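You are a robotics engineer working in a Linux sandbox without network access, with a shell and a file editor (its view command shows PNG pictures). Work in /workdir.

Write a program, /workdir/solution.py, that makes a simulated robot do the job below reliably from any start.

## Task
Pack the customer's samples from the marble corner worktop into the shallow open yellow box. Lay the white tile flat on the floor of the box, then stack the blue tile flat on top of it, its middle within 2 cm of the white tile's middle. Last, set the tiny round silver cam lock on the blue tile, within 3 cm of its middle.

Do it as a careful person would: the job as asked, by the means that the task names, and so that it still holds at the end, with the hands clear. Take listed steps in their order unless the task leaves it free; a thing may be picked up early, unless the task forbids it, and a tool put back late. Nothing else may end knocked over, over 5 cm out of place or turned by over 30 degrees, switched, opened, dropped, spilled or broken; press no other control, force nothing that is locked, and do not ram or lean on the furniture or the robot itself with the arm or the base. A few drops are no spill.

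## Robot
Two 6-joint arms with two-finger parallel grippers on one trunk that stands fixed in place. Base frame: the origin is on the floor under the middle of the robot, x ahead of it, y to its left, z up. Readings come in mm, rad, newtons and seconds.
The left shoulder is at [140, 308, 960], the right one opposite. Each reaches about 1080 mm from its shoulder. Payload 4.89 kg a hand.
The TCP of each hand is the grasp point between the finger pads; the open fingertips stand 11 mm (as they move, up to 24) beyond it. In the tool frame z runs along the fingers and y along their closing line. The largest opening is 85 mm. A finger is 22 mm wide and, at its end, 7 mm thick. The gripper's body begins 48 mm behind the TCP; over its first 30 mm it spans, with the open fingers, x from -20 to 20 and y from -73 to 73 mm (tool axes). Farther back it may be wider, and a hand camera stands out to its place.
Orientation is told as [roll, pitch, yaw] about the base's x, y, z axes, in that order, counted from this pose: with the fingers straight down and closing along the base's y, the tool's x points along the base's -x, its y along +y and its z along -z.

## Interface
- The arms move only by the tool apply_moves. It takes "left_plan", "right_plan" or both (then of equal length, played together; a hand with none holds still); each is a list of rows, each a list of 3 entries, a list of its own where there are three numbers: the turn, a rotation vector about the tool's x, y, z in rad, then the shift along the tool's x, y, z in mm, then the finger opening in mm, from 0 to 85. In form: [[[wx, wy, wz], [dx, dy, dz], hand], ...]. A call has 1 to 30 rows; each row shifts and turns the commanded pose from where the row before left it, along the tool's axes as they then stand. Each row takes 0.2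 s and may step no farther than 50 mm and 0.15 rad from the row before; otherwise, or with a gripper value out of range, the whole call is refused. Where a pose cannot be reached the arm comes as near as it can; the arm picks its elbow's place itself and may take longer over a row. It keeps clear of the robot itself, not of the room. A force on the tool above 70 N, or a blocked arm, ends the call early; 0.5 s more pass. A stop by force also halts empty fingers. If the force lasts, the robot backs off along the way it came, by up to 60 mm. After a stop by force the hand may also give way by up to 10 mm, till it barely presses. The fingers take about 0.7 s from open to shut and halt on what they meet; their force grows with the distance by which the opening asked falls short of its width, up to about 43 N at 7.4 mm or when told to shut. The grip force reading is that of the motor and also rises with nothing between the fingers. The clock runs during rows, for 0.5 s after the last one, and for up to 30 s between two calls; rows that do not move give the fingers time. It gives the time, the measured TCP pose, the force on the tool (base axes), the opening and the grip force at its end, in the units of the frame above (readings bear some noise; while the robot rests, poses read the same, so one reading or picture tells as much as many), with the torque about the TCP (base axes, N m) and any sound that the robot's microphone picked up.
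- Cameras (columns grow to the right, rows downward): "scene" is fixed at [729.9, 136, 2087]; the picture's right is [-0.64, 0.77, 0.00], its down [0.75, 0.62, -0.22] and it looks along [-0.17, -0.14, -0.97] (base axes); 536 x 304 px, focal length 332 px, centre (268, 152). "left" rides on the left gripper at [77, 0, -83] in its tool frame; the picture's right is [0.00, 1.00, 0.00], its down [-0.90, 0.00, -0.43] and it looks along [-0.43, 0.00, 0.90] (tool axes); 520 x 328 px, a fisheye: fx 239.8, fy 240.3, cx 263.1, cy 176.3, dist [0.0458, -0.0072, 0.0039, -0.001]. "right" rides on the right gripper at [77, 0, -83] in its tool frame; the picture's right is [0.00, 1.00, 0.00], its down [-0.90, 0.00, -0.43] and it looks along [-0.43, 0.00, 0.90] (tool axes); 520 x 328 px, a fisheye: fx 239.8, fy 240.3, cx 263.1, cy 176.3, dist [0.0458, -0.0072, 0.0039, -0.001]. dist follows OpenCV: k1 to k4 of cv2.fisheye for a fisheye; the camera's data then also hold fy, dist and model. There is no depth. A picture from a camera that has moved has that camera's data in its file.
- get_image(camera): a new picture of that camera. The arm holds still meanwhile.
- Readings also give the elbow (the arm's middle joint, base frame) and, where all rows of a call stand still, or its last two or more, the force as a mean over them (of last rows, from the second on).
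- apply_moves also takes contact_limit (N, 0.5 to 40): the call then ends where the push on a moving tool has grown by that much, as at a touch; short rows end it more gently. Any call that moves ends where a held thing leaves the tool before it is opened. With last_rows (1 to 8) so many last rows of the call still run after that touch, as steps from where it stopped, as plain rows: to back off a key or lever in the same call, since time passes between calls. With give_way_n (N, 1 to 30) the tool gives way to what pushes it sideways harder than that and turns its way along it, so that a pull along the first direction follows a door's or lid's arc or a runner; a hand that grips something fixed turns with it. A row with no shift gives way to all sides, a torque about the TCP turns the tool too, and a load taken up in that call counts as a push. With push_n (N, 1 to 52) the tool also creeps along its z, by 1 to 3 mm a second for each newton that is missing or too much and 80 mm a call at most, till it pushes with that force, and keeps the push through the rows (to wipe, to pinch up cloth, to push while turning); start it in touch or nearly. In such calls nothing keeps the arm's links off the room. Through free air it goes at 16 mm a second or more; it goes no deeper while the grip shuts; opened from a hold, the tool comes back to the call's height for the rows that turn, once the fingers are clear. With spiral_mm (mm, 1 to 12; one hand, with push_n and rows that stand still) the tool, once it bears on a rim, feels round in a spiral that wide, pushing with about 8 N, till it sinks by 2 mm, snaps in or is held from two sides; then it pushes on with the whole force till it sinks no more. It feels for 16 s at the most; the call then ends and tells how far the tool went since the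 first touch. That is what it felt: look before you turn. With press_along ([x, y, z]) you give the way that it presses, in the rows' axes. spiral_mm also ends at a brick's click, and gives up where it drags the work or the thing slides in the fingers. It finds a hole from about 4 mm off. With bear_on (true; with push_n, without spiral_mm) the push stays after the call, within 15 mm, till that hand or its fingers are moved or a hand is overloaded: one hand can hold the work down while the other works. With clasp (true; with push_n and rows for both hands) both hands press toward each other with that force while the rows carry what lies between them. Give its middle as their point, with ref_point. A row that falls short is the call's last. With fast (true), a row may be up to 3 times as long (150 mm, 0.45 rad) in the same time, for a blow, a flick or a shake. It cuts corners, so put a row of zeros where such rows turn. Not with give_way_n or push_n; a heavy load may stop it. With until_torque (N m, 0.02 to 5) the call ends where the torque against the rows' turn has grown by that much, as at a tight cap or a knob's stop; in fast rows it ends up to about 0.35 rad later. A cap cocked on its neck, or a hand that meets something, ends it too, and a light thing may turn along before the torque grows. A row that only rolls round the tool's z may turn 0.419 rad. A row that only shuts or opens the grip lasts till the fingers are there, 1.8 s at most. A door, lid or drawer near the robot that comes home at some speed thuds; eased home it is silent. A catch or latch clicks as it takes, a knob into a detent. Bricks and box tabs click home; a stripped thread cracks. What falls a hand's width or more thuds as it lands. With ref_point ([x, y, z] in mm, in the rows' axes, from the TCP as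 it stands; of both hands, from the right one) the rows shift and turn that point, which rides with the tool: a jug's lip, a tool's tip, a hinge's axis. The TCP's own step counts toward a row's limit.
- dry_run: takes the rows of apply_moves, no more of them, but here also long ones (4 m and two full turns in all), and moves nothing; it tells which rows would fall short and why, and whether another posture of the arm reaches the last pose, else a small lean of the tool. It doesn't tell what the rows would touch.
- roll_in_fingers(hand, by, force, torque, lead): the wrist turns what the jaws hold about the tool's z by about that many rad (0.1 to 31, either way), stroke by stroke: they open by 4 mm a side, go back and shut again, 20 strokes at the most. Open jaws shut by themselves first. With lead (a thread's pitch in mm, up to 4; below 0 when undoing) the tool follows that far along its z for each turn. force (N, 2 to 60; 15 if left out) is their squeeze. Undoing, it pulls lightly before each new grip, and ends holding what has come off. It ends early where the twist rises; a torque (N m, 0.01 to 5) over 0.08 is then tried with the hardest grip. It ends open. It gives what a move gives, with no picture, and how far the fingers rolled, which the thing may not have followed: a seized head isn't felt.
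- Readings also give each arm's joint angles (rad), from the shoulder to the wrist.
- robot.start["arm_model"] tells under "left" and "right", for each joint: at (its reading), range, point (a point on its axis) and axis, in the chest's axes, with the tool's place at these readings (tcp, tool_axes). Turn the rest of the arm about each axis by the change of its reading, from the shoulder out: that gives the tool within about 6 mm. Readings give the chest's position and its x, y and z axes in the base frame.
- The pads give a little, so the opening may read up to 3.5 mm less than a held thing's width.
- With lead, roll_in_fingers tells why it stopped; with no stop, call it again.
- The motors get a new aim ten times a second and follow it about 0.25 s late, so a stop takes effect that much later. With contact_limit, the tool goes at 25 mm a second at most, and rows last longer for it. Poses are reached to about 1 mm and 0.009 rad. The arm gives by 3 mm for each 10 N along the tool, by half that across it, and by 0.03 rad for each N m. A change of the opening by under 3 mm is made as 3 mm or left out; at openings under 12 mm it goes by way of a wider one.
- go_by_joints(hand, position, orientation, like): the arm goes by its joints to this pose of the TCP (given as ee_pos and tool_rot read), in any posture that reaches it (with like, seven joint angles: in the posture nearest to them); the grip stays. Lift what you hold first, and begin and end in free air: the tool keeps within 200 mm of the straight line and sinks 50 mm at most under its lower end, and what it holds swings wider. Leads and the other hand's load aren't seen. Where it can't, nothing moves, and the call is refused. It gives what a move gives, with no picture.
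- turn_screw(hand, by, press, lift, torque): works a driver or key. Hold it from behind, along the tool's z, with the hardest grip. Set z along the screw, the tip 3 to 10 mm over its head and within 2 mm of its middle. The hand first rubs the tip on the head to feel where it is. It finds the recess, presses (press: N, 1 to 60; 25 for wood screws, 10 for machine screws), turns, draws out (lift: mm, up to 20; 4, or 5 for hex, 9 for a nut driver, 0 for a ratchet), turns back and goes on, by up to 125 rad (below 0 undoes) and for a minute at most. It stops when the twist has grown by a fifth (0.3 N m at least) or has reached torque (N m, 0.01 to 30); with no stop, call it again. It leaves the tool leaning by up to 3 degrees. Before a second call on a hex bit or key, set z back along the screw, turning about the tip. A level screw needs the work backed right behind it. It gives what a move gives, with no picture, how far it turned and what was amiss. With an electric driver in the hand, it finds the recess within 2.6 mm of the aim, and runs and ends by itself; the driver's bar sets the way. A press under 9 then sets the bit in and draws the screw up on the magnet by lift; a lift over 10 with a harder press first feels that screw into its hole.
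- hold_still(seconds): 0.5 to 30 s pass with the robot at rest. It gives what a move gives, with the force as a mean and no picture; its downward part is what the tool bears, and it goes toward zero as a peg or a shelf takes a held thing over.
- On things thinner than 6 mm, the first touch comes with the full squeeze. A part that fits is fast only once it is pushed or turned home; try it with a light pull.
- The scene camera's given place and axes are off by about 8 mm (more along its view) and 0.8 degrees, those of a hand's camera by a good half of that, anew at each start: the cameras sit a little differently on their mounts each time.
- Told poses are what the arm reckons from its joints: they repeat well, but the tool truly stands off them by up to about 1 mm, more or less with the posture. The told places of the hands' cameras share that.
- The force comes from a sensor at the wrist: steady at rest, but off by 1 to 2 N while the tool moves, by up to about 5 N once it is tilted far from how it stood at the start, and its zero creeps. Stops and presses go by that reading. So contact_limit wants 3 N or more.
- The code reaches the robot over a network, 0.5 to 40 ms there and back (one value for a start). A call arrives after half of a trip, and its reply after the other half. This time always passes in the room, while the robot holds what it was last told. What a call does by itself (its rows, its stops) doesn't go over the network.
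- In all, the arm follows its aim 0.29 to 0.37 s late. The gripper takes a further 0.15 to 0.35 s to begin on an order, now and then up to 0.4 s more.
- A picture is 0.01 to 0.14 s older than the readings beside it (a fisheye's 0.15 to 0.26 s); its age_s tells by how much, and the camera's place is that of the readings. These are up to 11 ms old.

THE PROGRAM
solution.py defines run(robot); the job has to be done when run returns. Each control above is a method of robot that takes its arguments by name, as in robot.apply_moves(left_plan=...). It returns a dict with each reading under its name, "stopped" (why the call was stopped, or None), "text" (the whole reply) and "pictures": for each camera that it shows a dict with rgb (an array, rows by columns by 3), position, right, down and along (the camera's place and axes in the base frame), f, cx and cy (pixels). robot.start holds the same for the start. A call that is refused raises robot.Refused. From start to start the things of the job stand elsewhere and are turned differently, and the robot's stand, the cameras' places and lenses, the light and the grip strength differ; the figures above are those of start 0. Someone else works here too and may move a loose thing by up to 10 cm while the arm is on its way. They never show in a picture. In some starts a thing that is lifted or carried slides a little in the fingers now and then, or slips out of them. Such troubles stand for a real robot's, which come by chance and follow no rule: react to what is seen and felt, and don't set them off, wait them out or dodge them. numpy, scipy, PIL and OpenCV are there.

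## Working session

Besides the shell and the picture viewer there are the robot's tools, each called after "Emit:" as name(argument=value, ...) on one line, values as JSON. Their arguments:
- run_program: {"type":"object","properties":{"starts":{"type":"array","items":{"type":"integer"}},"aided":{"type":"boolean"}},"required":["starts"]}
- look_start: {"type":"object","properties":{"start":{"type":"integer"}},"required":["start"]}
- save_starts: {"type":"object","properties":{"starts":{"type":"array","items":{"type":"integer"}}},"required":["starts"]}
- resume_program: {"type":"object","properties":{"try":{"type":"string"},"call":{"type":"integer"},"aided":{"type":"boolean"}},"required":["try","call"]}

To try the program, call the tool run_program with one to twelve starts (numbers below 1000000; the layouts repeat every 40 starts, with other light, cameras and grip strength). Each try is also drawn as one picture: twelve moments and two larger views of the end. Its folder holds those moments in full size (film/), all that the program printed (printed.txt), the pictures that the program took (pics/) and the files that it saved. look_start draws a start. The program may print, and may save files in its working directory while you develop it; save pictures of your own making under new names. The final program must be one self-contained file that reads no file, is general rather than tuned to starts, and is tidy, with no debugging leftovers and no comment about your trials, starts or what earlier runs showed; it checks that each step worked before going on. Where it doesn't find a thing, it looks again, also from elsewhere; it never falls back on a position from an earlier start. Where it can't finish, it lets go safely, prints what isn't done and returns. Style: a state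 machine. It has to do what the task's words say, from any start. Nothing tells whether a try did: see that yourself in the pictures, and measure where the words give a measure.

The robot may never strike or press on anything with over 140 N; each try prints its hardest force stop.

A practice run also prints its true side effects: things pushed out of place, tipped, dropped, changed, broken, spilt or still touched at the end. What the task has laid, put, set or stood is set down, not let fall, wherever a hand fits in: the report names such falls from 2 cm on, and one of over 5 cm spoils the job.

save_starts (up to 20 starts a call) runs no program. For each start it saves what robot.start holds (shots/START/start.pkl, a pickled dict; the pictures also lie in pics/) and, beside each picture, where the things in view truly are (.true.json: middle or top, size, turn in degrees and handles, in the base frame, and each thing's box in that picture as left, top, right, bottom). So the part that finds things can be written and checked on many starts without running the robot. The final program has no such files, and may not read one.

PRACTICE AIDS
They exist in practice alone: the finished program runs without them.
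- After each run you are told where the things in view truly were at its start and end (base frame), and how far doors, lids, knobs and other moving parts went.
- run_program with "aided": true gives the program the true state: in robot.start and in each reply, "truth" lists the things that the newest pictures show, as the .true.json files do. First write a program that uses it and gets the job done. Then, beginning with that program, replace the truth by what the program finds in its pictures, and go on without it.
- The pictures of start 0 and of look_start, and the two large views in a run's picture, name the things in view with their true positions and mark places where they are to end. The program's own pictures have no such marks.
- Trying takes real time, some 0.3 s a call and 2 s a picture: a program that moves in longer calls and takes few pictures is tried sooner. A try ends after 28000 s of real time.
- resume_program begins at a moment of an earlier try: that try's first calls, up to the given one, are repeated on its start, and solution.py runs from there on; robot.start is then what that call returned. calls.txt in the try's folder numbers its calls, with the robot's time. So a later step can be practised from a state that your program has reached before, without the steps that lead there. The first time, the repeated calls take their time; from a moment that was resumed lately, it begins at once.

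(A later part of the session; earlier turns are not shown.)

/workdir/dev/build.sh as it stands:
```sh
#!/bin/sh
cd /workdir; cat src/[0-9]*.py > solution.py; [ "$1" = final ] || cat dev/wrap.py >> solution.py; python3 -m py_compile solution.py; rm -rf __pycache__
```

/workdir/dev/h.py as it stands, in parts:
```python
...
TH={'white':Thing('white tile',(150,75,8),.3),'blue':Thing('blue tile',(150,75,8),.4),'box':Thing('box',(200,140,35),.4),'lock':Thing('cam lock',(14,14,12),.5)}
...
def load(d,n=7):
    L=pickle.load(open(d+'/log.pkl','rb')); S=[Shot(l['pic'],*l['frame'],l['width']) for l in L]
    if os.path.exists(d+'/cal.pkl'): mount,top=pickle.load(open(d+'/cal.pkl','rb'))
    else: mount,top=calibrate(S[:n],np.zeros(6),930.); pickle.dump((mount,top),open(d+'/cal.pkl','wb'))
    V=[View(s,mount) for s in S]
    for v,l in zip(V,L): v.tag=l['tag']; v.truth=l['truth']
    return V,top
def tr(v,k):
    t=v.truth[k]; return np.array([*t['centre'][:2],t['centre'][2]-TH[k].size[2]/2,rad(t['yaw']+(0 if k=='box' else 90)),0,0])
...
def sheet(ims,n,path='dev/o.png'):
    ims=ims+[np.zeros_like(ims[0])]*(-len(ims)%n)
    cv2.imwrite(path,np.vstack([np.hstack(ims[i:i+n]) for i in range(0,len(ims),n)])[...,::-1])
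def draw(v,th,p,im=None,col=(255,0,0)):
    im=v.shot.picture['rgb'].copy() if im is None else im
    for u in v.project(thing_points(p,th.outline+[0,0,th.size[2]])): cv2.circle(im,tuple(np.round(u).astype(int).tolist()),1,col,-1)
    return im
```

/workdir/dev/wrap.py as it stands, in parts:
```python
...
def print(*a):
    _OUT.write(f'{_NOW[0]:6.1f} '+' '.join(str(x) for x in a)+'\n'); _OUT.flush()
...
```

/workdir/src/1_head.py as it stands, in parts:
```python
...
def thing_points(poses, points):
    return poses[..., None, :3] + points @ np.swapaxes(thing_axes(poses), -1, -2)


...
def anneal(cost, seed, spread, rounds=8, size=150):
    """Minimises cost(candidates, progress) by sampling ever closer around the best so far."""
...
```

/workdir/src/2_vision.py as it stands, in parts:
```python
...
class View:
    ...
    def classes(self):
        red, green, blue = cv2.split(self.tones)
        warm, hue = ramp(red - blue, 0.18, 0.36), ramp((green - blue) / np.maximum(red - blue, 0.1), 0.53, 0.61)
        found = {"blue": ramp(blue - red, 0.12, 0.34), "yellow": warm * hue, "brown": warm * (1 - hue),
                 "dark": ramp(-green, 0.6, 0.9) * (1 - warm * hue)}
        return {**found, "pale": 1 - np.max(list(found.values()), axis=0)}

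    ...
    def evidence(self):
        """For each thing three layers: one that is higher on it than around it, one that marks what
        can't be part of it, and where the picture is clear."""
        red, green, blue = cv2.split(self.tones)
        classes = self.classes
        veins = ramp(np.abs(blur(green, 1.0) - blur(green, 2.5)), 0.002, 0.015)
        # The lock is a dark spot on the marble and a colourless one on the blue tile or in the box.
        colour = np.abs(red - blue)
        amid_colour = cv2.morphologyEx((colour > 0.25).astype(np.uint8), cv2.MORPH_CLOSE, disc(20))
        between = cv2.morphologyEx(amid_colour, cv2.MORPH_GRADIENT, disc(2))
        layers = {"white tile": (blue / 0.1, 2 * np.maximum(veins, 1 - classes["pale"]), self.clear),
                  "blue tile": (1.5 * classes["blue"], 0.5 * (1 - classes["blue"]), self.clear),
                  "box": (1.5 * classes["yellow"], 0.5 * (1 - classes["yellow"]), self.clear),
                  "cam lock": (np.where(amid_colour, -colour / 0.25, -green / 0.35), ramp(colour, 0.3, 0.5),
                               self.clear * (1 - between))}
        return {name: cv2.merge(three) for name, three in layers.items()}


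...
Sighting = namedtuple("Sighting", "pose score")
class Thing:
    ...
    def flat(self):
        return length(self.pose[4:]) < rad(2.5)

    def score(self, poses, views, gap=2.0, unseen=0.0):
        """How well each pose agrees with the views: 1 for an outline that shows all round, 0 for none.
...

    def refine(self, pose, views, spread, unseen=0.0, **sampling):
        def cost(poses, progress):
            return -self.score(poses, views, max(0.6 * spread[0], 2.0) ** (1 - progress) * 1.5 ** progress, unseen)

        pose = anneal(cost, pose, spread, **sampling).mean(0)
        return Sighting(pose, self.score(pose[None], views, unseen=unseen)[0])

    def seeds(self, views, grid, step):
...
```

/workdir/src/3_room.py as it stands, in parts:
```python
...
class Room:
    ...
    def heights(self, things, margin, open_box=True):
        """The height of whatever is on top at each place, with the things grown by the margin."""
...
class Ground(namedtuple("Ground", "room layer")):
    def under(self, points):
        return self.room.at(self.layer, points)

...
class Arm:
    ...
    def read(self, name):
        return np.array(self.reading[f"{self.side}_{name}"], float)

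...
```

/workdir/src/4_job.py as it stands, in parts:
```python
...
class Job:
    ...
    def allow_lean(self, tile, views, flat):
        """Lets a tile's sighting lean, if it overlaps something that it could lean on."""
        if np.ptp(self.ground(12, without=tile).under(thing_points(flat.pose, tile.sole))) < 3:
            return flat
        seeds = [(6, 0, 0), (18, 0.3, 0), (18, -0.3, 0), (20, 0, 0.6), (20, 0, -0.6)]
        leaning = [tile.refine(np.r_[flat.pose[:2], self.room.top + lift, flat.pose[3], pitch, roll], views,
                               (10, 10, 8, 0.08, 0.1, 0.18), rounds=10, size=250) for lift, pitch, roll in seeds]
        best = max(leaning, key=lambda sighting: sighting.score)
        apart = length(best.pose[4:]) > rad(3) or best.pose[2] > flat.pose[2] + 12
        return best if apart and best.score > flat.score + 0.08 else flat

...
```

```bash
cd /workdir; sed -n 288,304p src/4_job.py; cat dev/h.py; cat dev/truth.py
```

```text
        places, costs = self.places_in_box() if self.into_box else self.free_places()
        tools = arm.unwound(self.hold.tool_poses(places))
        ground = self.ground(1, without=self.item)
        sunk = np.maximum(-ground.gap(tool_points(tools, hand_points(self.opening_for(self.item)))) - 8, 0)
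        faults = sunk + arm.strain(tools + 30 * UP, ground)
        best = (costs + 100 * faults + 0.5 * effort(tools - arm.pose)).argmin()
        self.target = places[best]
        return faults[best]

    def carry_path(self):
        """A way for the held item to above its target. It keeps low and over the worktop, so that a
        slip does no harm, and enters the box over a wall that leaves room to take the item up again."""
        arm, room, points = self.right, self.room, self.load_points()
        ground = self.ground(15, without=self.item, open_box=False)
        ground = Ground(room, np.maximum(ground.layer, room.top + 6))

        def lifted(poses):
import sys,glob,pickle,time
for f in sorted(glob.glob('/workdir/src/[0-9]*.py')): exec(compile(open(f).read(),f,'exec'))
np.set_printoptions(suppress=True,linewidth=220,precision=2)
KEY={'white':'white tile','blue':'blue tile','lock':'cam lock','box':'box'}
TH={'white':Thing('white tile',(150,75,8),.3),'blue':Thing('blue tile',(150,75,8),.4),'box':Thing('box',(200,140,35),.4),'lock':Thing('cam lock',(14,14,12),.5)}
import os
def load(d,n=7):
    L=pickle.load(open(d+'/log.pkl','rb')); S=[Shot(l['pic'],*l['frame'],l['width']) for l in L]
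    if os.path.exists(d+'/cal.pkl'): mount,top=pickle.load(open(d+'/cal.pkl','rb'))
    else: mount,top=calibrate(S[:n],np.zeros(6),930.); pickle.dump((mount,top),open(d+'/cal.pkl','wb'))
    V=[View(s,mount) for s in S]
    for v,l in zip(V,L): v.tag=l['tag']; v.truth=l['truth']
    return V,top
def tr(v,k):
    t=v.truth[k]; return np.array([*t['centre'][:2],t['centre'][2]-TH[k].size[2]/2,rad(t['yaw']+(0 if k=='box' else 90)),0,0])
def err(p,t): return np.round([*seen_from(t,p[:2]),np.degrees(wrap(p[3]-t[3],np.pi))],1)
def sheet(ims,n,path='dev/o.png'):
    ims=ims+[np.zeros_like(ims[0])]*(-len(ims)%n)
    cv2.imwrite(path,np.vstack([np.hstack(ims[i:i+n]) for i in range(0,len(ims),n)])[...,::-1])
def draw(v,th,p,im=None,col=(255,0,0)):
    im=v.shot.picture['rgb'].copy() if im is None else im
    for u in v.project(thing_points(p,th.outline+[0,0,th.size[2]])): cv2.circle(im,tuple(np.round(u).astype(int).tolist()),1,col,-1)
    return im
import json, numpy as np, re
LAY={0:[(895,3,66),(794,-235,-90),(788,-474),(591,-308,62)],1:[(820,72,-90),(659,-152,-90),(668,-296),(509,-397,-141)],
2:[(930,65,130),(1001,-116,-90),(865,-260),(665,-436,137)],3:[(925,47,63),(750,-74,-90),(639,-465),(448,-218,119)],
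4:[(858,22,-165),(834,-156,-90),(753,-263),(622,-274,74)],5:[(1025,45,62),(750,-206,-90),(683,-459),(529,-309,57)],
6:[(987,49,75),(764,-230,-90),(586,-345),None],7:[(752,53,67),(755,-292,-90),(677,-431),(477,-210,132)],
8:[(947,44,-105),(849,-77,-90),(667,-456),(698,-280,147)],9:[(839,84,-20),(839,-159,-90),(772,-219),(742,-361,-27)],
10:[(894,66,-75),(904,-158,-90),(819,-418),(624,-338,-52)],11:[(940,76,-96),(786,-154,-90),(599,-183),(691,-342,-166)],
12:[(851,97,-4),(934,-56,-90),None,None],13:[(844,52,171),(785,-161,-90),(697,-244),(639,-343,179)],
14:[(833,43,159),(862,-118,-90),(800,-209),(561,-418,127)],15:[(949,27,-138),(630,-151,-90),(511,-443),(650,-376,-78)],
16:[(905,48,108),(802,-159,-90),(668,-390),(546,-226,159)],17:[(909,67,-114),(953,-183,-90),(807,-158),(645,-412,115)],
18:[(964,36,-82),(717,-276,-90),(665,-459),(475,-219,172)],19:[(1034,38,175),(861,-15,-90),(768,-422),(708,-257,-153)]}
```

Emit:
run_program(starts=[0], aided=true)

```text
start 0: the program ran to its end; ended at 569 s after 332 calls; force stops 0; side effects: none; picture: runs/011_start0/film.png
truly, at the start (base frame, mm): wall tile middle [895.0, 3.0, 934.0], turned 66.0 degrees; kit tray top [591.0, -308.0, 934.0], turned 62.0 degrees; wall tile middle [794.0, -235.0, 934.0], turned -90.0 degrees; cam lock middle [788.0, -474.0, 936.0], turned 30.0 degrees; kit tray middle [591.0, -308.0, 947.0], turned 62.0 degrees
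truly, at the end (base frame, mm): wall tile middle [591.0, -308.0, 938.0], turned -28.0 degrees; kit tray top [591.0, -308.0, 934.0], turned 62.0 degrees; wall tile middle [592.0, -306.0, 946.0], turned -28.0 degrees; cam lock middle [592.0, -304.0, 956.0], turned 48.0 degrees; kit tray middle [591.0, -308.0, 947.0], turned 62.0 degrees; left base top drawer middle [598.0, -343.0, 787.0], slid to 0.0 (shut 0.0, open 380.0)
truly, parts that move: left base top drawer slides from 0 (shut) to 380 (open) mm: 0 at the start, 0 to 0 on the way, 0 at the end; left base middle drawer slides from 0 (shut) to 380 (open) mm: 0 at the start, 0 to 0 on the way, 0 at the end
Both tiles and the cam lock are packed. | pushes 0 surveys 1
```

```bash
cd /workdir; cat runs/011_start0/dev.txt; wc -l runs/011_start0/calls.txt
```

```text
   0.0 PREPARE  
   3.8 SURVEY  
  36.8    find box v8 n9 0.93 [ 591.  -305.7  930.4] err [2.  1.  0.9] 0.1 tilt [0. 0.] true 0
  36.8    find white tile v8 n9 0.52 [893.5   6.2 930.4] err [ 2.7 -2.3  0.4] 0.1 tilt [0. 0.] true 0
  36.8    find blue tile v8 n9 0.47 [ 791.3 -232.7  930.4] err [-2.7  2.3  0.4] 0.8 tilt [0. 0.] true 0
  36.8    find cam lock v8 n9 0.69 [ 787.5 -470.8  930.4] err [ 3.  -1.2  0.4] 0.0 tilt [0. 0.] true 0
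  36.8 CHOOSE  
  36.8 LOCATE WHITE 
  53.2    find white tile v9 n1 0.44 [892.8   6.3 930.4] err [ 3.4 -2.1  0.4] -0.1 tilt [0. 0.] true 0
  53.2 GRASP WHITE 
  58.0    feel True 2.6 above end; pose [888.3   8.3 943.2] [-24.1 -19.9]
  60.1 CARRY WHITE 
  67.6 AIM WHITE 
  68.6    hold [  1.1  18.4 -19.8] -> [  1.6  19.1 -23.3] err [ 2.8  1.6 -0.9] -0.1 tilt [3.4 0. ] true 1 | box  err [2.  1.  0.9] 0.1 tilt [
  68.6 SET_DOWN WHITE 
  72.5    feel True 10.1 above end; pose [ 593.2 -299.6  955.6] [-118.   -23.2]
  75.0 CHECK WHITE 
  80.7    truth white [590.0, -308.0, 976.0] -> [590.0, -308.0, 938.0] -28.0 tilt 0
  80.7    find box v11 n1 0.61 [ 592.  -307.3  930.4] err [ 1.1 -0.5  0.9] -0.1 tilt [0. 0.] true 0
  80.7    find white tile v11 n1 0.63 [ 590.8 -305.3  934.4] err [2.8 0.5 0.4] -0.1 tilt [0. 0.] true 0
  80.7 CHOOSE WHITE 
  80.7 LOCATE BLUE 
  84.6    find blue tile v12 n1 0.84 [ 793.3 -232.6  930.4] err [-0.7  2.4  0.4] 0.3 tilt [0. 0.] true 0
  84.6 GRASP BLUE 
  89.5    feel True 2.6 above end; pose [ 794.  -231.8  940.1] [0.4 0.1]
  92.0 CARRY BLUE 
 102.9 AIM BLUE 
 103.9    hold [-0.4 15.   0. ] -> same err [ 1.1  1.6 -0.4] -0.1 tilt [0.2 0. ] true 0 | box  err [ 1.1 -0.5  0.9] -0.1 ti
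 103.9 SET_DOWN BLUE 
 107.0    feel True 6.3 above end; pose [ 590.3 -305.1  956.7] [61.9 -0.2]
 109.6 CHECK BLUE 
 114.2    truth blue [592.0, -308.0, 978.0] -> [591.0, -306.0, 946.0] -28.0 tilt 0
 114.2    find box v14 n1 0.63 [ 590.7 -307.3  930.4] err [0.5 0.6 0.9] 0.4 tilt [0. 0.] true 0
 114.2    find blue tile v14 n1 0.69 [ 590.7 -303.9  942.4] err [1.7 1.3 0.4] -0.1 tilt [0. 0.] true 0
 114.2 CHOOSE BLUE 
 114.2 LOCATE CAM 
 121.8    find cam lock v15 n1 0.64 [ 788.4 -471.   930.4] err [ 2.4 -1.9  0.4] 0.0 tilt [0. 0.] true 0
 121.8 GRASP CAM 
 127.0    feel True 2.6 above end; pose [ 788.7 -471.1  952. ] [-0.1  0. ]
 129.7 CARRY CAM 
 135.1 AIM CAM 
 136.1    hold [ 0.5 24.4 -0.1] -> same err [ 1.3 -0.1 -0.7] 0.0 tilt [0.2 0. ] true 0 | box  err [0.5 0.6 0.9] 0.4 tilt [
 136.1 SET_DOWN CAM 
 138.7    feel True 6.3 above end; pose [ 591.8 -304.   974.1] [1.9 0.1]
 141.2 CHECK CAM 
 145.0    truth lock [591.0, -304.0, 980.0] -> [591.0, -305.0, 956.0] 32.0 tilt 0
 145.0    find box v17 n1 0.60 [ 592.  -306.9  930.4] err [ 1.4 -0.4  0.9] -0.0 tilt [0. 0.] true 0
 145.0    find blue tile v17 n1 0.58 [ 589.6 -303.7  936.5] err [ 1.3  2.6 -5.5] -0.5 tilt [-0.3 -4.1] true 0
 153.0    find blue tile v18 n2 0.70 [ 590.1 -303.8  937.2] err [ 1.5  2.1 -4.8] -0.5 tilt [-0.6 -4.3] true 0
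 153.0    find cam lock v18 n1 0.86 [ 590.9 -303.   945.2] err [ 1.8 -1.  -4.8] 0.0 tilt [0. 0.] true 0
 153.0 CHOOSE CAM 
 153.0 LOCATE CAM aside
 160.5    find cam lock v19 n1 0.87 [ 594.9 -302.9  946.2] err [-0.3 -4.4 -3.8] 0.0 tilt [0. 0.] true 0
 160.5 GRASP CAM aside
 166.0    feel True 6.7 above end; pose [ 595.6 -302.1  972.2] [-0.4 -0.1]
 168.3 CARRY CAM aside
 172.6 SET_DOWN CAM aside
 174.4    feel True 6.1 above end; pose [ 759.  -379.5  954. ] [-0.2 -0.5]
 176.8 CHECK CAM aside
 180.1    truth lock [591.0, -305.0, 956.0] -> [755.0, -381.0, 936.0] 33.0 tilt 0
 180.1    find box v20 n1 0.64 [ 591.6 -307.4  930.4] err [ 0.8 -0.3  0.9] -0.1 tilt [0. 0.] true 0
 180.1    find blue tile v20 n1 0.33 [ 591.2 -302.5  942.4] err [3.2 1.5 0.4] 0.9 tilt [0. 0.] true 0
 185.0    find blue tile v21 n2 0.62 [ 591.6 -303.6  942.4] err [2.4 0.6 0.4] -0.6 tilt [0. 0.] true 0
 185.0    find cam lock v21 n1 0.76 [ 755.7 -378.6  930.4] err [ 1.6 -1.9  0.4] 0.0 tilt [0. 0.] true 0
 185.0 CHOOSE CAM aside
 185.0 LOCATE CAM 
 190.5    find cam lock v22 n1 0.71 [ 755.5 -378.2  930.4] err [ 2.1 -1.9  0.4] 0.0 tilt [0. 0.] true 0
 190.5 GRASP CAM 
 195.8    feel True 2.5 above end; pose [ 755.5 -378.9  951.9] [-0.2 -0.1]
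 198.1 CARRY CAM 
 202.6 AIM CAM 
 203.6    hold [ 0.3 24.6 -0.2] -> same err [ 0.7 -0.7 -0.6] 0.0 tilt [-0.3  0. ] true 1 | box  err [ 0.8 -0.3  0.9] -0.1 ti
 203.6 SET_DOWN CAM 
 206.2    feel True 6.0 above end; pose [ 591.6 -302.9  974. ] [ 1.5 -0.5]
 208.8 CHECK CAM 
 212.7    truth lock [591.0, -305.0, 979.0] -> [592.0, -304.0, 956.0] 49.0 tilt 0
 212.7    find box v24 n1 0.61 [ 592.3 -306.8  930.4] err [ 1.6 -0.6  0.9] -0.0 tilt [0. 0.] true 0
 212.7    find blue tile v24 n1 0.58 [ 589.6 -303.4  936.5] err [ 1.6  2.7 -5.5] -0.3 tilt [-0.4 -4.3] true 0
 220.6    find blue tile v25 n2 0.70 [ 589.9 -303.8  937.2] err [ 1.3  2.3 -4.8] -0.5 tilt [-1.3 -4. ] true 0
 220.6    find cam lock v25 n1 0.87 [ 591.3 -301.8  945.3] err [ 2.  -1.2 -4.7] 0.0 tilt [0. 0.] true 0
 220.6 CHOOSE CAM 
 220.6 LOCATE CAM aside
 228.1    find cam lock v26 n1 0.87 [ 595.  -301.8  946.2] err [-0.8 -3.7 -3.8] 0.0 tilt [0. 0.] true 0
 228.1 GRASP CAM aside
 233.6    feel True 6.9 above end; pose [ 595.8 -301.4  972.3] [0.1 0. ]
 235.9 CARRY CAM aside
 240.2 SET_DOWN CAM aside
 242.0    feel True 6.4 above end; pose [ 759.4 -379.2  954.3] [ 0.1 -0.2]
 244.4 CHECK CAM aside
 247.6    truth lock [592.0, -304.0, 956.0] -> [756.0, -381.0, 936.0] 47.0 tilt 0
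 247.6    find box v27 n1 0.62 [ 592.2 -306.9  930.4] err [ 1.5 -0.5  0.9] 0.1 tilt [0. 0.] true 0
 247.6    find blue tile v27 n1 0.36 [ 591.4 -302.4  942.4] err [3.3 1.3 0.4] 0.2 tilt [0. 0.] true 0
 252.5    find blue tile v28 n2 0.60 [ 591.9 -303.3  942.4] err [2.8 0.5 0.4] -0.7 tilt [0. 0.] true 0
 252.5    find cam lock v28 n1 0.75 [ 756.5 -377.9  930.4] err [ 1.7 -2.6  0.4] 0.0 tilt [0. 0.] true 0
 252.5 CHOOSE CAM aside
 252.5 LOCATE CAM 
 258.1    find cam lock v29 n1 0.77 [ 756.5 -377.8  930.4] err [ 1.8 -2.7  0.4] 0.0 tilt [0. 0.] true 0
 258.1 GRASP CAM 
 263.2    feel True 2.9 above end; pose [ 756.5 -377.9  952.3] [-0.2 -0.5]
 265.4 CARRY CAM 
 270.0 AIM CAM 
 271.0    hold [ 0.  24.1  0.2] -> same err [ 0.7 -0.8  0.3] 0.0 tilt [-0.1  0. ] true 0 | box  err [ 1.5 -0.5  0.9] 0.1 til
 271.0 SET_DOWN CAM 
 273.5    feel True 6.8 above end; pose [ 592.1 -303.1  974.3] [1.4 0. ]
 276.1 CHECK CAM 
 280.5    truth lock [592.0, -304.0, 979.0] -> [592.0, -304.0, 956.0] 46.0 tilt 0
 280.5    find box v31 n1 0.63 [ 591.9 -307.2  930.4] err [ 1.1 -0.4  0.9] -0.1 tilt [0. 0.] true 0
 280.5    find blue tile v31 n1 0.58 [ 589.6 -303.8  937.1] err [ 1.2  2.6 -4.9] -0.4 tilt [-0.8 -4.5] true 0
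 288.8    find blue tile v32 n2 0.70 [ 589.8 -303.9  937.2] err [ 1.2  2.3 -4.8] -0.5 tilt [-1.3 -3.5] true 0
 288.8    find cam lock v32 n1 0.88 [ 591.6 -302.1  945.3] err [ 1.6 -1.1 -4.7] 0.0 tilt [0. 0.] true 0
 288.8 CHOOSE CAM 
 288.8 LOCATE CAM aside
 296.3    find cam lock v33 n1 0.87 [ 595.7 -302.   946.1] err [-1.3 -4.  -3.9] 0.0 tilt [0. 0.] true 0
 296.3 GRASP CAM aside
 301.9    feel True 6.9 above end; pose [ 596.1 -301.8  972.1] [-0.2 -0.3]
 304.2 CARRY CAM aside
 308.6 SET_DOWN CAM aside
 310.5    feel True 6.0 above end; pose [ 760.4 -380.   953.7] [0.1 0.1]
 312.9 CHECK CAM aside
 316.2    truth lock [592.0, -304.0, 956.0] -> [757.0, -381.0, 936.0] 45.0 tilt 0
 316.2    find box v34 n1 0.66 [ 591.5 -307.3  930.4] err [ 0.8 -0.1  0.9] -0.1 tilt [0. 0.] true 0
 316.2    find blue tile v34 n1 0.37 [ 590.9 -302.5  942.4] err [3.  1.7 0.4] 0.2 tilt [0. 0.] true 0
 321.1    find blue tile v35 n2 0.60 [ 591.8 -303.6  942.4] err [2.5 0.4 0.4] -0.6 tilt [0. 0.] true 0
 321.1    find cam lock v35 n1 0.76 [ 757.1 -379.   930.4] err [ 1.4 -1.5  0.4] 0.0 tilt [0. 0.] true 0
 321.1 CHOOSE CAM aside
 321.1 LOCATE CAM 
 326.5    find cam lock v36 n1 0.72 [ 756.7 -378.8  930.4] err [ 1.8 -1.4  0.4] 0.0 tilt [0. 0.] true 0
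 326.5 GRASP CAM 
 331.6    feel True 2.9 above end; pose [ 757.4 -379.3  952.3] [ 0.3 -0.2]
 333.9 CARRY CAM 
 338.5 AIM CAM 
 339.5    hold [-0.6 24.3 -0.2] -> same err [ 0.9 -0.1 -0.1] 0.0 tilt [0.2 0. ] true 0 | box  err [ 0.8 -0.1  0.9] -0.1 ti
 339.5 SET_DOWN CAM 
 342.1    feel True 6.8 above end; pose [ 590.8 -303.2  974.5] [ 1.3 -0.2]
 344.4 CHECK CAM 
 349.3    truth lock [592.0, -304.0, 981.0] -> [591.0, -304.0, 956.0] 46.0 tilt 0
 349.3    find box v38 n1 0.62 [ 592.3 -306.7  930.4] err [ 1.7 -0.5  0.9] 0.0 tilt [0. 0.] true 0
 349.3    find blue tile v38 n1 0.58 [ 589.6 -303.2  936.6] err [ 1.8  2.8 -5.4] -0.5 tilt [-0.  -4.2] true 0
 358.2    find blue tile v39 n2 0.71 [ 589.8 -303.8  936.7] err [ 1.3  2.4 -5.3] -0.7 tilt [-1.  -4.1] true 0
 358.2    find cam lock v39 n1 0.77 [ 590.7 -302.4  944.7] err [ 1.3 -0.9 -5.3] 0.0 tilt [0. 0.] true 0
 358.2 CHOOSE CAM 
 358.2 LOCATE CAM aside
 365.8    find cam lock v40 n1 0.87 [ 595.2 -301.8  945.7] err [-1.5 -4.5 -4.3] 0.0 tilt [0. 0.] true 0
 365.8 GRASP CAM aside
 371.2    feel True 7.5 above end; pose [ 595.6 -301.7  972.4] [ 0.2 -0.1]
 373.5 CARRY CAM aside
 377.9 SET_DOWN CAM aside
 379.8    feel True 6.2 above end; pose [ 760.3 -379.5  953.9] [-0.1  0. ]
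 381.9 CHECK CAM aside
 385.1    truth lock [591.0, -304.0, 956.0] -> [757.0, -381.0, 936.0] 45.0 tilt 0
 385.1    find box v41 n1 0.63 [ 591.8 -307.3  930.4] err [ 1.  -0.4  0.9] -0.1 tilt [0. 0.] true 0
 385.1    find blue tile v41 n1 0.38 [ 591.3 -302.5  942.4] err [3.2 1.4 0.4] 0.5 tilt [0. 0.] true 0
 390.2    find blue tile v42 n2 0.63 [ 591.8 -303.5  942.4] err [2.6 0.5 0.4] -0.4 tilt [0. 0.] true 0
 390.2    find cam lock v42 n1 0.75 [ 756.7 -378.2  930.4] err [ 2.1 -1.8  0.4] 0.0 tilt [0. 0.] true 0
 390.2 CHOOSE CAM aside
 390.2 LOCATE CAM 
 395.7    find cam lock v43 n1 0.76 [ 756.6 -378.3  930.4] err [ 2.2 -1.6  0.4] 0.0 tilt [0. 0.] true 0
 395.7 GRASP CAM 
 401.1    feel True 2.6 above end; pose [ 756.3 -378.   952. ] [-0.1 -0.1]
 403.3 CARRY CAM 
 407.9 AIM CAM 
 408.9    hold [ 0.5 24.3  0.3] -> same err [ 1.5 -0.5  0.2] 0.0 tilt [-0.2  0. ] true 0 | box  err [ 1.  -0.4  0.9] -0.1 ti
 408.9 SET_DOWN CAM 
 411.5    feel True 6.3 above end; pose [ 592.4 -304.   974. ] [1.9 0.5]
 413.9 CHECK CAM 
 419.2    truth lock [593.0, -305.0, 979.0] -> [592.0, -305.0, 956.0] 47.0 tilt 0
 419.2    find box v45 n1 0.62 [ 592.1 -307.5  930.4] err [ 0.9 -0.7  0.9] -0.1 tilt [0. 0.] true 0
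 419.2    find blue tile v45 n1 0.58 [ 589.7 -304.   936.9] err [ 1.1  2.4 -5.1] -0.5 tilt [-1.2 -4.5] true 0
 428.2    find blue tile v46 n2 0.70 [ 590.  -304.2  937.1] err [ 1.1  2.  -5. ] -0.6 tilt [-1.2 -3.7] true 0
 428.2    find cam lock v46 n1 0.85 [ 591.3 -303.1  945.2] err [ 1.8 -0.9 -4.8] 0.0 tilt [0. 0.] true 0
 428.2 CHOOSE CAM 
 428.2 LOCATE CAM aside
 435.7    find cam lock v47 n1 0.87 [ 595.7 -302.8  946. ] err [-1.2 -4.1 -4. ] 0.0 tilt [0. 0.] true 0
 435.7 GRASP CAM aside
 441.3    feel True 7.1 above end; pose [ 596.2 -302.6  972.2] [-0.2  0.2]
 443.6 CARRY CAM aside
 448.0 SET_DOWN CAM aside
 449.9    feel True 6.4 above end; pose [ 760.1 -380.2  954.3] [-0.  -0.2]
 452.0 CHECK CAM aside
 455.2    truth lock [592.0, -305.0, 956.0] -> [757.0, -382.0, 936.0] 45.0 tilt 0
 455.2    find box v48 n1 0.63 [ 592.  -307.   930.4] err [ 1.4 -0.4  0.9] -0.1 tilt [0. 0.] true 0
 455.2    find blue tile v48 n1 0.34 [ 591.3 -302.6  942.4] err [3.2 1.3 0.4] 0.1 tilt [0. 0.] true 0
 460.2    find blue tile v49 n2 0.62 [ 592.  -303.6  942.4] err [2.6 0.3 0.4] -0.6 tilt [0. 0.] true 0
 460.2    find cam lock v49 n1 0.74 [ 757.2 -379.3  930.4] err [ 1.8 -2.   0.4] 0.0 tilt [0. 0.] true 0
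 460.2 CHOOSE CAM aside
 460.2 LOCATE CAM 
 465.5    find cam lock v50 n1 0.73 [ 757.3 -378.6  930.4] err [ 2.2 -2.6  0.4] 0.0 tilt [0. 0.] true 0
 465.5 GRASP CAM 
 470.9    feel True 2.8 above end; pose [ 757.2 -378.7  952.2] [ 0.  -0.1]
 473.2 CARRY CAM 
 477.8 AIM CAM 
 478.8    hold [-0.2 24.3  0.1] -> same err [ 0.7 -0.8 -0.2] 0.0 tilt [-0.2  0. ] true 0 | box  err [ 1.4 -0.4  0.9] -0.1 ti
 478.8 SET_DOWN CAM 
 481.4    feel True 6.3 above end; pose [ 591.6 -304.1  974. ] [ 1.5 -0.1]
 483.9 CHECK CAM 
 488.7    truth lock [592.0, -304.0, 980.0] -> [591.0, -305.0, 956.0] 46.0 tilt 0
 488.7    find box v52 n1 0.65 [ 592.  -306.7  930.4] err [ 1.6 -0.3  0.9] -0.2 tilt [0. 0.] true 0
 488.7    find blue tile v52 n1 0.57 [ 589.8 -303.5  936.8] err [ 1.1  3.5 -5.2] -0.5 tilt [-0.2 -4.9] true 0
 496.7    find blue tile v53 n2 0.70 [ 590.3 -303.7  937.3] err [ 1.3  2.8 -4.7] -0.3 tilt [-0.2 -3.8] true 0
 496.7    find cam lock v53 n1 0.77 [ 590.7 -302.9  945.3] err [ 1.7 -1.3 -4.7] 0.0 tilt [0. 0.] true 0
 496.7 CHOOSE CAM 
 496.7 LOCATE CAM aside
 505.2    find cam lock v54 n1 0.87 [ 594.4 -304.   946. ] err [-1.7 -3.1 -4. ] 0.0 tilt [0. 0.] true 0
 505.2 GRASP CAM aside
 510.7    feel True 6.9 above end; pose [ 594.6 -304.   972.1] [-30.2   0. ]
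 513.2 CARRY CAM aside
 517.5 SET_DOWN CAM aside
 519.4    feel True 5.9 above end; pose [ 761.1 -380.1  954. ] [-30.1   0.2]
 521.6 CHECK CAM aside
 524.6    truth lock [591.0, -305.0, 956.0] -> [759.0, -380.0, 936.0] 47.0 tilt 0
 524.6    find box v55 n1 0.60 [ 592.1 -307.7  930.4] err [ 0.8 -0.8  0.9] -0.2 tilt [0. 0.] true 0
 524.6    find blue tile v55 n1 0.38 [ 592.  -303.1  942.4] err [2.6 1.4 0.4] 0.2 tilt [0. 0.] true 0
 529.6    find blue tile v56 n2 0.64 [ 591.9 -303.4  942.4] err [2.3 1.3 0.4] -0.2 tilt [0. 0.] true 0
 529.6    find cam lock v56 n1 0.76 [ 758.7 -377.2  930.4] err [ 2.1 -1.9  0.4] 0.0 tilt [0. 0.] true 0
 529.6 CHOOSE CAM aside
 529.6 LOCATE CAM 
 535.1    find cam lock v57 n1 0.71 [ 758.9 -377.   930.4] err [ 2.1 -2.1  0.4] 0.0 tilt [0. 0.] true 0
 535.1 GRASP CAM 
 540.5    feel True 2.8 above end; pose [ 758.9 -376.9  952.2] [-0.3  0. ]
 542.8 CARRY CAM 
 547.3 AIM CAM 
 548.4    hold [ 0.6 24.3 -0.3] -> same err [ 0.6 -1.3 -0.5] 0.0 tilt [0.1 0. ] true 1 | box  err [ 0.8 -0.8  0.9] -0.2 ti
 548.4 SET_DOWN CAM 
 551.0    feel True 6.5 above end; pose [ 592.8 -303.   974.2] [ 2.1 -0.2]
 553.5 CHECK CAM 
 557.5    truth lock [592.0, -305.0, 980.0] -> [592.0, -304.0, 956.0] 48.0 tilt 0
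 557.5    find box v59 n1 0.61 [ 592.1 -307.5  930.4] err [ 1.  -0.7  0.9] 0.1 tilt [0. 0.] true 0
 557.5    find blue tile v59 n1 0.58 [ 590.2 -303.9  936.8] err [ 0.9  2.9 -5.2] -0.5 tilt [-0.7 -4.7] true 0
 565.7    find blue tile v60 n2 0.49 [ 591.3 -302.9  942.4] err [2.4 2.  0.4] 0.1 tilt [0. 0.] true 0
 565.7    find cam lock v60 n1 0.89 [ 591.7 -302.5  950.4] err [ 1.2 -0.9  0.4] 0.0 tilt [0. 0.] true 0
 565.7 CHOOSE CAM 
 565.7 FINISH CAM 
 569.0 Both tiles and the cam lock are packed.
332 runs/011_start0/calls.txt
```

View /workdir/runs/011_start0/film.png

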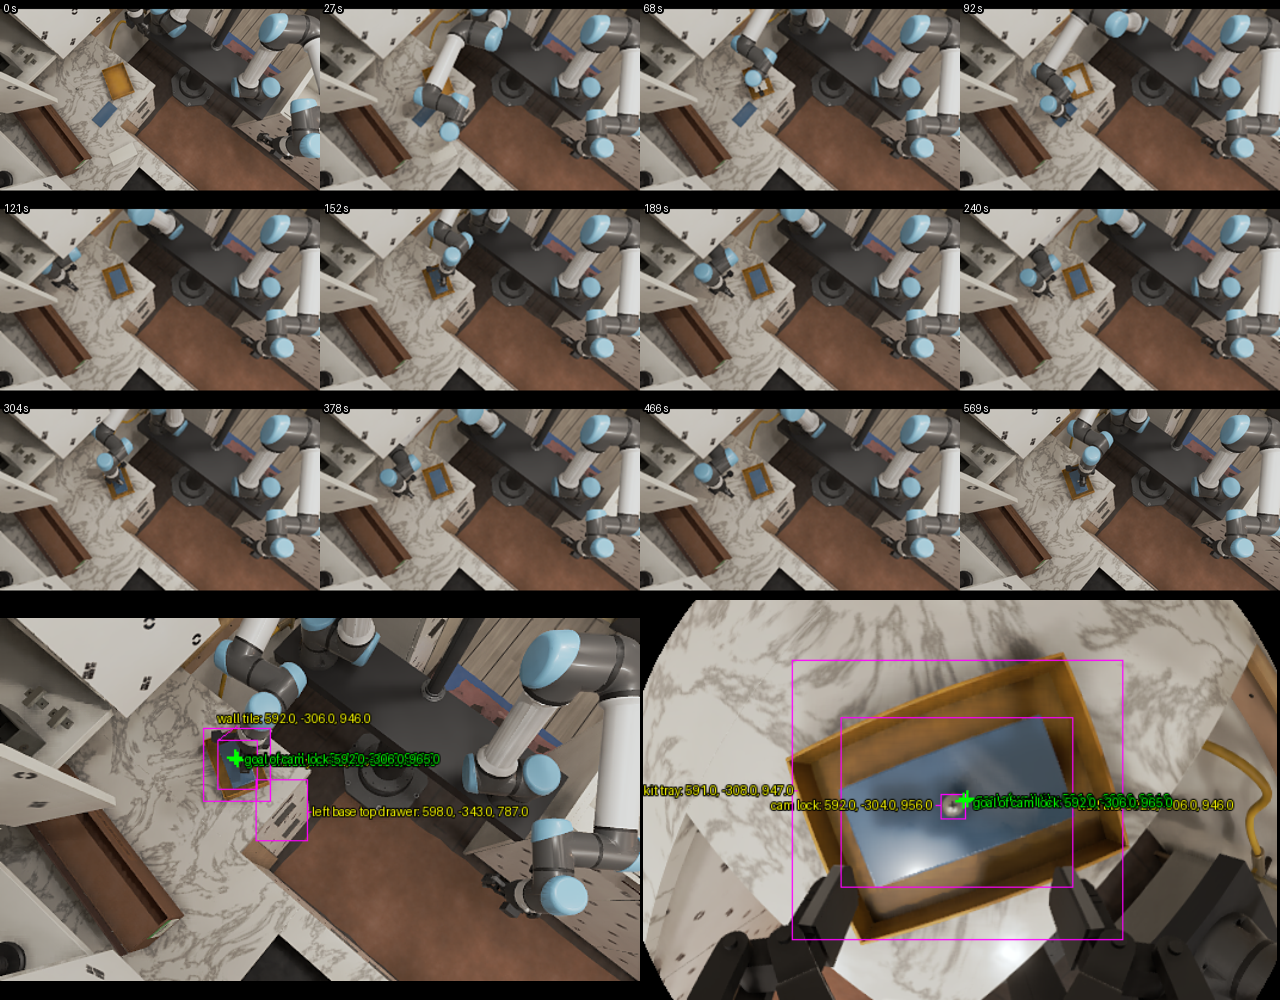

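```bash
cd /workdir; cat > /tmp/a.py <<'E'
exec(open('dev/h.py').read())
V,top=load('runs/011_start0')
ims=[]
for i in (17,18,20,10,13,16):
    v=V[i]; im=draw(v,TH['blue'],tr(v,'blue'))
    ims.append(im)
    if i in (17,20): ims.append((np.dstack([v.classes['blue'],v.classes['yellow'],v.clear*.5])*255).astype(np.uint8))
sheet(ims,3)
print(pickle.load(open('runs/011_start0/cal.pkl','rb')))
E
python3 /tmp/a.py
```

```text
(array([ 4.13,  0.73, -2.84,  0.  ,  0.01, -0.  ]), np.float64(930.3959916550862))
```

View /workdir/dev/o.png

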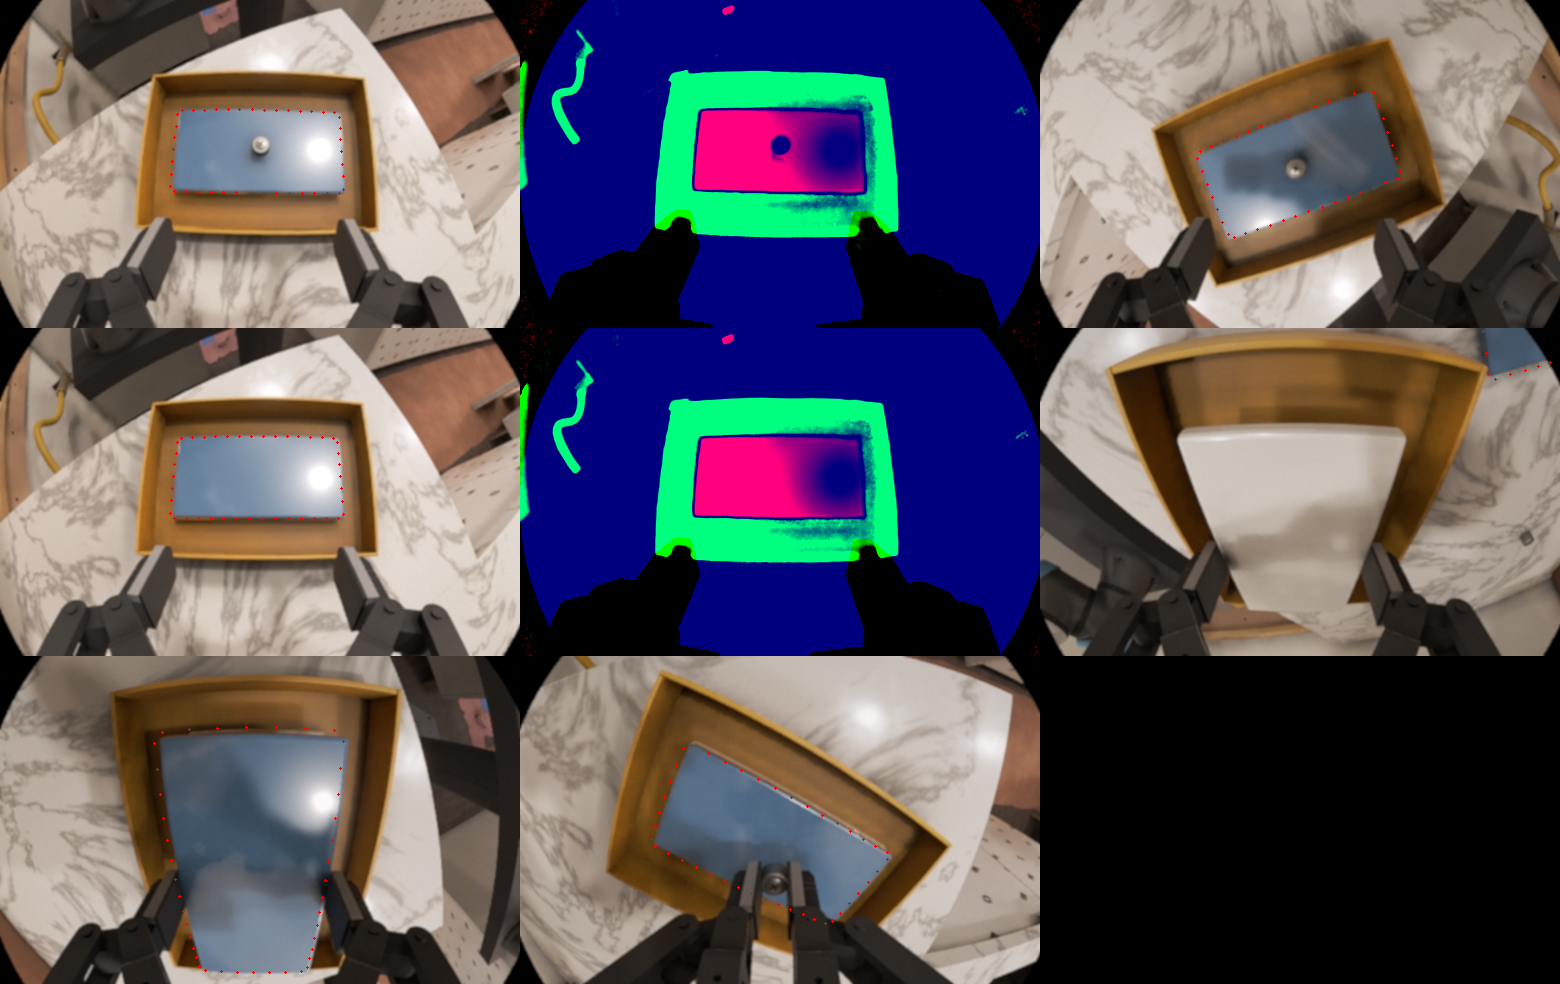

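```bash
cd /workdir; python3 - <<'E'
import re
p='src/2_vision.py'; s=open(p).read()
s=s.replace('''"blue tile": (1.5 * classes["blue"], 0.5 * (1 - classes["blue"]), self.clear),''','''"blue tile": (1.3 * classes["blue"] - 0.7 * classes["yellow"], 0.5 * (1 - classes["blue"]), self.clear),''')
s=s.replace('''    def refine(self, pose, views, spread, unseen=0.0, **sampling):
        def cost(poses, progress):
            return -self.score(poses, views, max(0.6 * spread[0], 2.0) ** (1 - progress) * 1.5 ** progress, unseen)

        pose = anneal(cost, pose, spread, **sampling).mean(0)
        return Sighting(pose, self.score(pose[None], views, unseen=unseen)[0])
''','''    def refine(self, pose, views, spread, unseen=0.0, ground=None, **sampling):
        """The best sighting near this pose that doesn't sink into the ground."""
        def cost(poses, progress):
            gap = max(0.6 * spread[0], 2.0) ** (1 - progress) * 1.5 ** progress
            sunk = 0 if ground is None else np.maximum(-1.5 - ground.gap(thing_points(poses, self.sole)), 0)
            return 0.05 * sunk - self.score(poses, views, gap, unseen)

        pose = anneal(cost, pose, spread, **sampling).mean(0)
        return Sighting(pose, self.score(pose[None], views, unseen=unseen)[0])
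''')
open(p,'w').write(s)
p='src/4_job.py'; s=open(p).read()
s=s.replace('''        if np.ptp(self.ground(12, without=tile).under(thing_points(flat.pose, tile.sole))) < 3:
            return flat
        seeds = [(6, 0, 0), (18, 0.3, 0), (18, -0.3, 0), (20, 0, 0.6), (20, 0, -0.6)]
        leaning = [tile.refine(np.r_[flat.pose[:2], self.room.top + lift, flat.pose[3], pitch, roll], views,
                               (10, 10, 8, 0.08, 0.1, 0.18), rounds=10, size=250) for lift, pitch, roll in seeds]
''','''        riders = list(filter(self.in_place, self.items[self.items.index(tile):]))
        others = [thing for thing in (self.box, *self.items) if thing.pose is not None and thing not in (tile, *riders)]
        if np.ptp(self.room.heights(others, 10).under(thing_points(flat.pose, tile.sole))) < 3:
            return flat
        ground = self.room.heights(others, -3)
        seeds = [(6, 0, 0), (18, 0.3, 0), (18, -0.3, 0), (20, 0, 0.6), (20, 0, -0.6)]
        leaning = [tile.refine(np.r_[flat.pose[:2], self.room.top + lift, flat.pose[3], pitch, roll], views,
                               (10, 10, 8, 0.08, 0.1, 0.18), ground=ground, rounds=10, size=250)
                   for lift, pitch, roll in seeds]
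''')
open(p,'w').write(s)
E
dev/build.sh; cat > dev/s.sh <<'E'
#!/bin/sh
# brief view of a run's log
for d in "$@"; do echo "== $d"; grep -v -E 'CHOOSE|CHECK|SET_DOWN|AIM ' $d/dev.txt | sed 's/tilt \[0. 0.\] true 0//; s/  */ /g'; done
E
chmod +x dev/s.sh
```

```text
(no output)
```

Emit:
run_program(starts=[1,3,5,7], aided=true)

```text
start 1: the program ran to its end; ended at 145 s after 87 calls; force stops 0; side effects: none; picture: runs/012_start1/film.png
truly, at the start (base frame, mm): wall tile middle [820.0, 72.0, 934.0], turned -90.0 degrees; kit tray top [509.0, -397.0, 934.0], turned -141.0 degrees; wall tile middle [659.0, -152.0, 934.0], turned -90.0 degrees; cam lock middle [668.0, -296.0, 936.0], turned 169.0 degrees; kit tray middle [509.0, -397.0, 947.0], turned -141.0 degrees; left base top drawer middle [548.0, -343.0, 787.0], slid to 0.0 (shut 0.0, open 380.0)
truly, at the end (base frame, mm): wall tile middle [507.0, -400.0, 938.0], turned -51.0 degrees; kit tray top [509.0, -397.0, 934.0], turned -141.0 degrees; wall tile middle [508.0, -399.0, 946.0], turned -51.0 degrees; cam lock middle [509.0, -400.0, 956.0], turned 179.0 degrees; kit tray middle [509.0, -397.0, 947.0], turned -141.0 degrees; left base top drawer middle [548.0, -343.0, 787.0], slid to 0.0 (shut 0.0, open 380.0)
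truly, parts that move: left base top drawer slides from 0 (shut) to 380 (open) mm: 0 at the start, 0 to 0 on the way, 0 at the end; right sink cupboard door turns from 0 (shut) to 100 (open) degrees: 0 at the start, 0 to 0 on the way, 0 at the end
Both tiles and the cam lock are packed. | pushes 0 surveys 1

start 3: the program ran to its end; ended at 314 s after 139 calls; force stops 0; side effects: faucet box was pushed out of place; picture: runs/012_start3/film.png
truly, at the start (base frame, mm): wall tile middle [925.0, 47.0, 934.0], turned 63.0 degrees; kit tray top [448.0, -218.0, 934.0], turned 119.0 degrees; wall tile middle [750.0, -74.0, 934.0], turned -90.0 degrees; cam lock middle [639.0, -465.0, 936.0], turned 17.0 degrees; kit tray middle [448.0, -218.0, 947.0], turned 119.0 degrees
truly, at the end (base frame, mm): wall tile middle [449.0, -219.0, 938.0], turned -150.0 degrees; kit tray top [448.0, -218.0, 934.0], turned 119.0 degrees; wall tile middle [449.0, -221.0, 946.0], turned 29.0 degrees; cam lock middle [449.0, -220.0, 956.0], turned 16.0 degrees; kit tray middle [448.0, -218.0, 947.0], turned 119.0 degrees; left base top drawer middle [498.0, -343.0, 787.0], slid to 0.0 (shut 0.0, open 380.0)
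truly, parts that move: left base top drawer slides from 0 (shut) to 380 (open) mm: 0 at the start, 0 to 0 on the way, 0 at the end; left base middle drawer slides from 0 (shut) to 380 (open) mm: 0 at the start, 0 to 0 on the way, 0 at the end
   SHORT left [888.   29.4 960.2   2.3   0.6] [-0.4   /    SHORT right [865.3  77.6 999.6   2.7   0.8] [-3.2  / The white tile slipped out of the fingers. / Both tiles and the cam lock are packed. | pushes 2 surveys 1

start 5: the program ran to its end; ended at 208 s after 102 calls; force stops 0; side effects: none; picture: runs/012_start5/film.png
truly, at the start (base frame, mm): wall tile middle [1025.0, 45.0, 934.0], turned 62.0 degrees; kit tray top [529.0, -309.0, 934.0], turned 57.0 degrees; wall tile middle [750.0, -206.0, 934.0], turned -90.0 degrees; cam lock middle [683.0, -459.0, 936.0], turned -153.0 degrees; kit tray middle [529.0, -309.0, 947.0], turned 57.0 degrees; left base top drawer middle [498.0, -343.0, 787.0], slid to 0.0 (shut 0.0, open 380.0); hinge plate middle [695.0, -448.0, 1412.0], turned -176.0 degrees
truly, at the end (base frame, mm): wall tile middle [530.0, -308.0, 938.0], turned -33.0 degrees; kit tray top [529.0, -309.0, 934.0], turned 57.0 degrees; wall tile middle [531.0, -309.0, 946.0], turned -33.0 degrees; cam lock middle [531.0, -309.0, 956.0], turned -156.0 degrees; kit tray middle [529.0, -309.0, 947.0], turned 57.0 degrees; left base top drawer middle [498.0, -343.0, 787.0], slid to 0.0 (shut 0.0, open 380.0); hinge plate middle [695.0, -448.0, 1412.0], turned -176.0 degrees; hinge plate middle [697.0, -515.0, 1412.0], turned -180.0 degrees; faucet carton middle [993.0, -391.0, 1005.0], turned 171.0 degrees
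truly, parts that move: left base top drawer slides from 0 (shut) to 380 (open) mm: 0 at the start, 0 to 0 on the way, 0 at the end; left base middle drawer slides from 0 (shut) to 380 (open) mm: 0 at the start, 0 to 0 on the way, 0 at the end
Both tiles and the cam lock are packed. | pushes 1 surveys 1

start 7: the program ran to its end; ended at 404 s after 258 calls; force stops 0; side effects: none; picture: runs/012_start7/film.png
truly, at the start (base frame, mm): wall tile middle [752.0, 53.0, 934.0], turned 67.0 degrees; kit tray top [477.0, -210.0, 934.0], turned 132.0 degrees; wall tile middle [755.0, -292.0, 934.0], turned -90.0 degrees; cam lock middle [677.0, -431.0, 936.0], turned 37.0 degrees; kit tray middle [477.0, -210.0, 947.0], turned 132.0 degrees; left base top drawer middle [498.0, -343.0, 787.0], slid to 0.0 (shut 0.0, open 380.0)
truly, at the end (base frame, mm): wall tile middle [477.0, -210.0, 938.0], turned 42.0 degrees; kit tray top [477.0, -210.0, 934.0], turned 132.0 degrees; wall tile middle [477.0, -209.0, 946.0], turned -138.0 degrees; cam lock middle [478.0, -208.0, 956.0], turned 75.0 degrees; kit tray middle [477.0, -210.0, 947.0], turned 132.0 degrees; left base top drawer middle [498.0, -343.0, 787.0], slid to 0.0 (shut 0.0, open 380.0)
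truly, parts that move: left base top drawer slides from 0 (shut) to 380 (open) mm: 0 at the start, 0 to 0 on the way, 0 at the end; right sink cupboard door turns from 0 (shut) to 100 (open) degrees: 0 at the start, 0 to 0 on the way, 0 at the end
The white tile slipped out of the fingers. / A move in LOCATE failed: stopped in row 8 (right hand / A move in CHECK failed: stopped in row 3 (right hand) / A move in CHECK failed: stopped in row 3 (right hand) / A move in CHECK failed: stopped in row 10 (right hand / A move in CHECK failed: stopped in row 2 (right hand) / A move in CHECK failed: stopped in row 2 (right hand) / The white tile slipped out of the fingers. / The white tile slipped out of the fingers. / The white tile didn't come to rest where it should. / The white tile didn't come to rest where it should. / The white tile slipped out of the fingers. / The white tile slipped out of the fingers. / The fingers didn't get hold of the cam lock. / Both tiles and the cam lock are packed. | pushes 0 surveys 1
```

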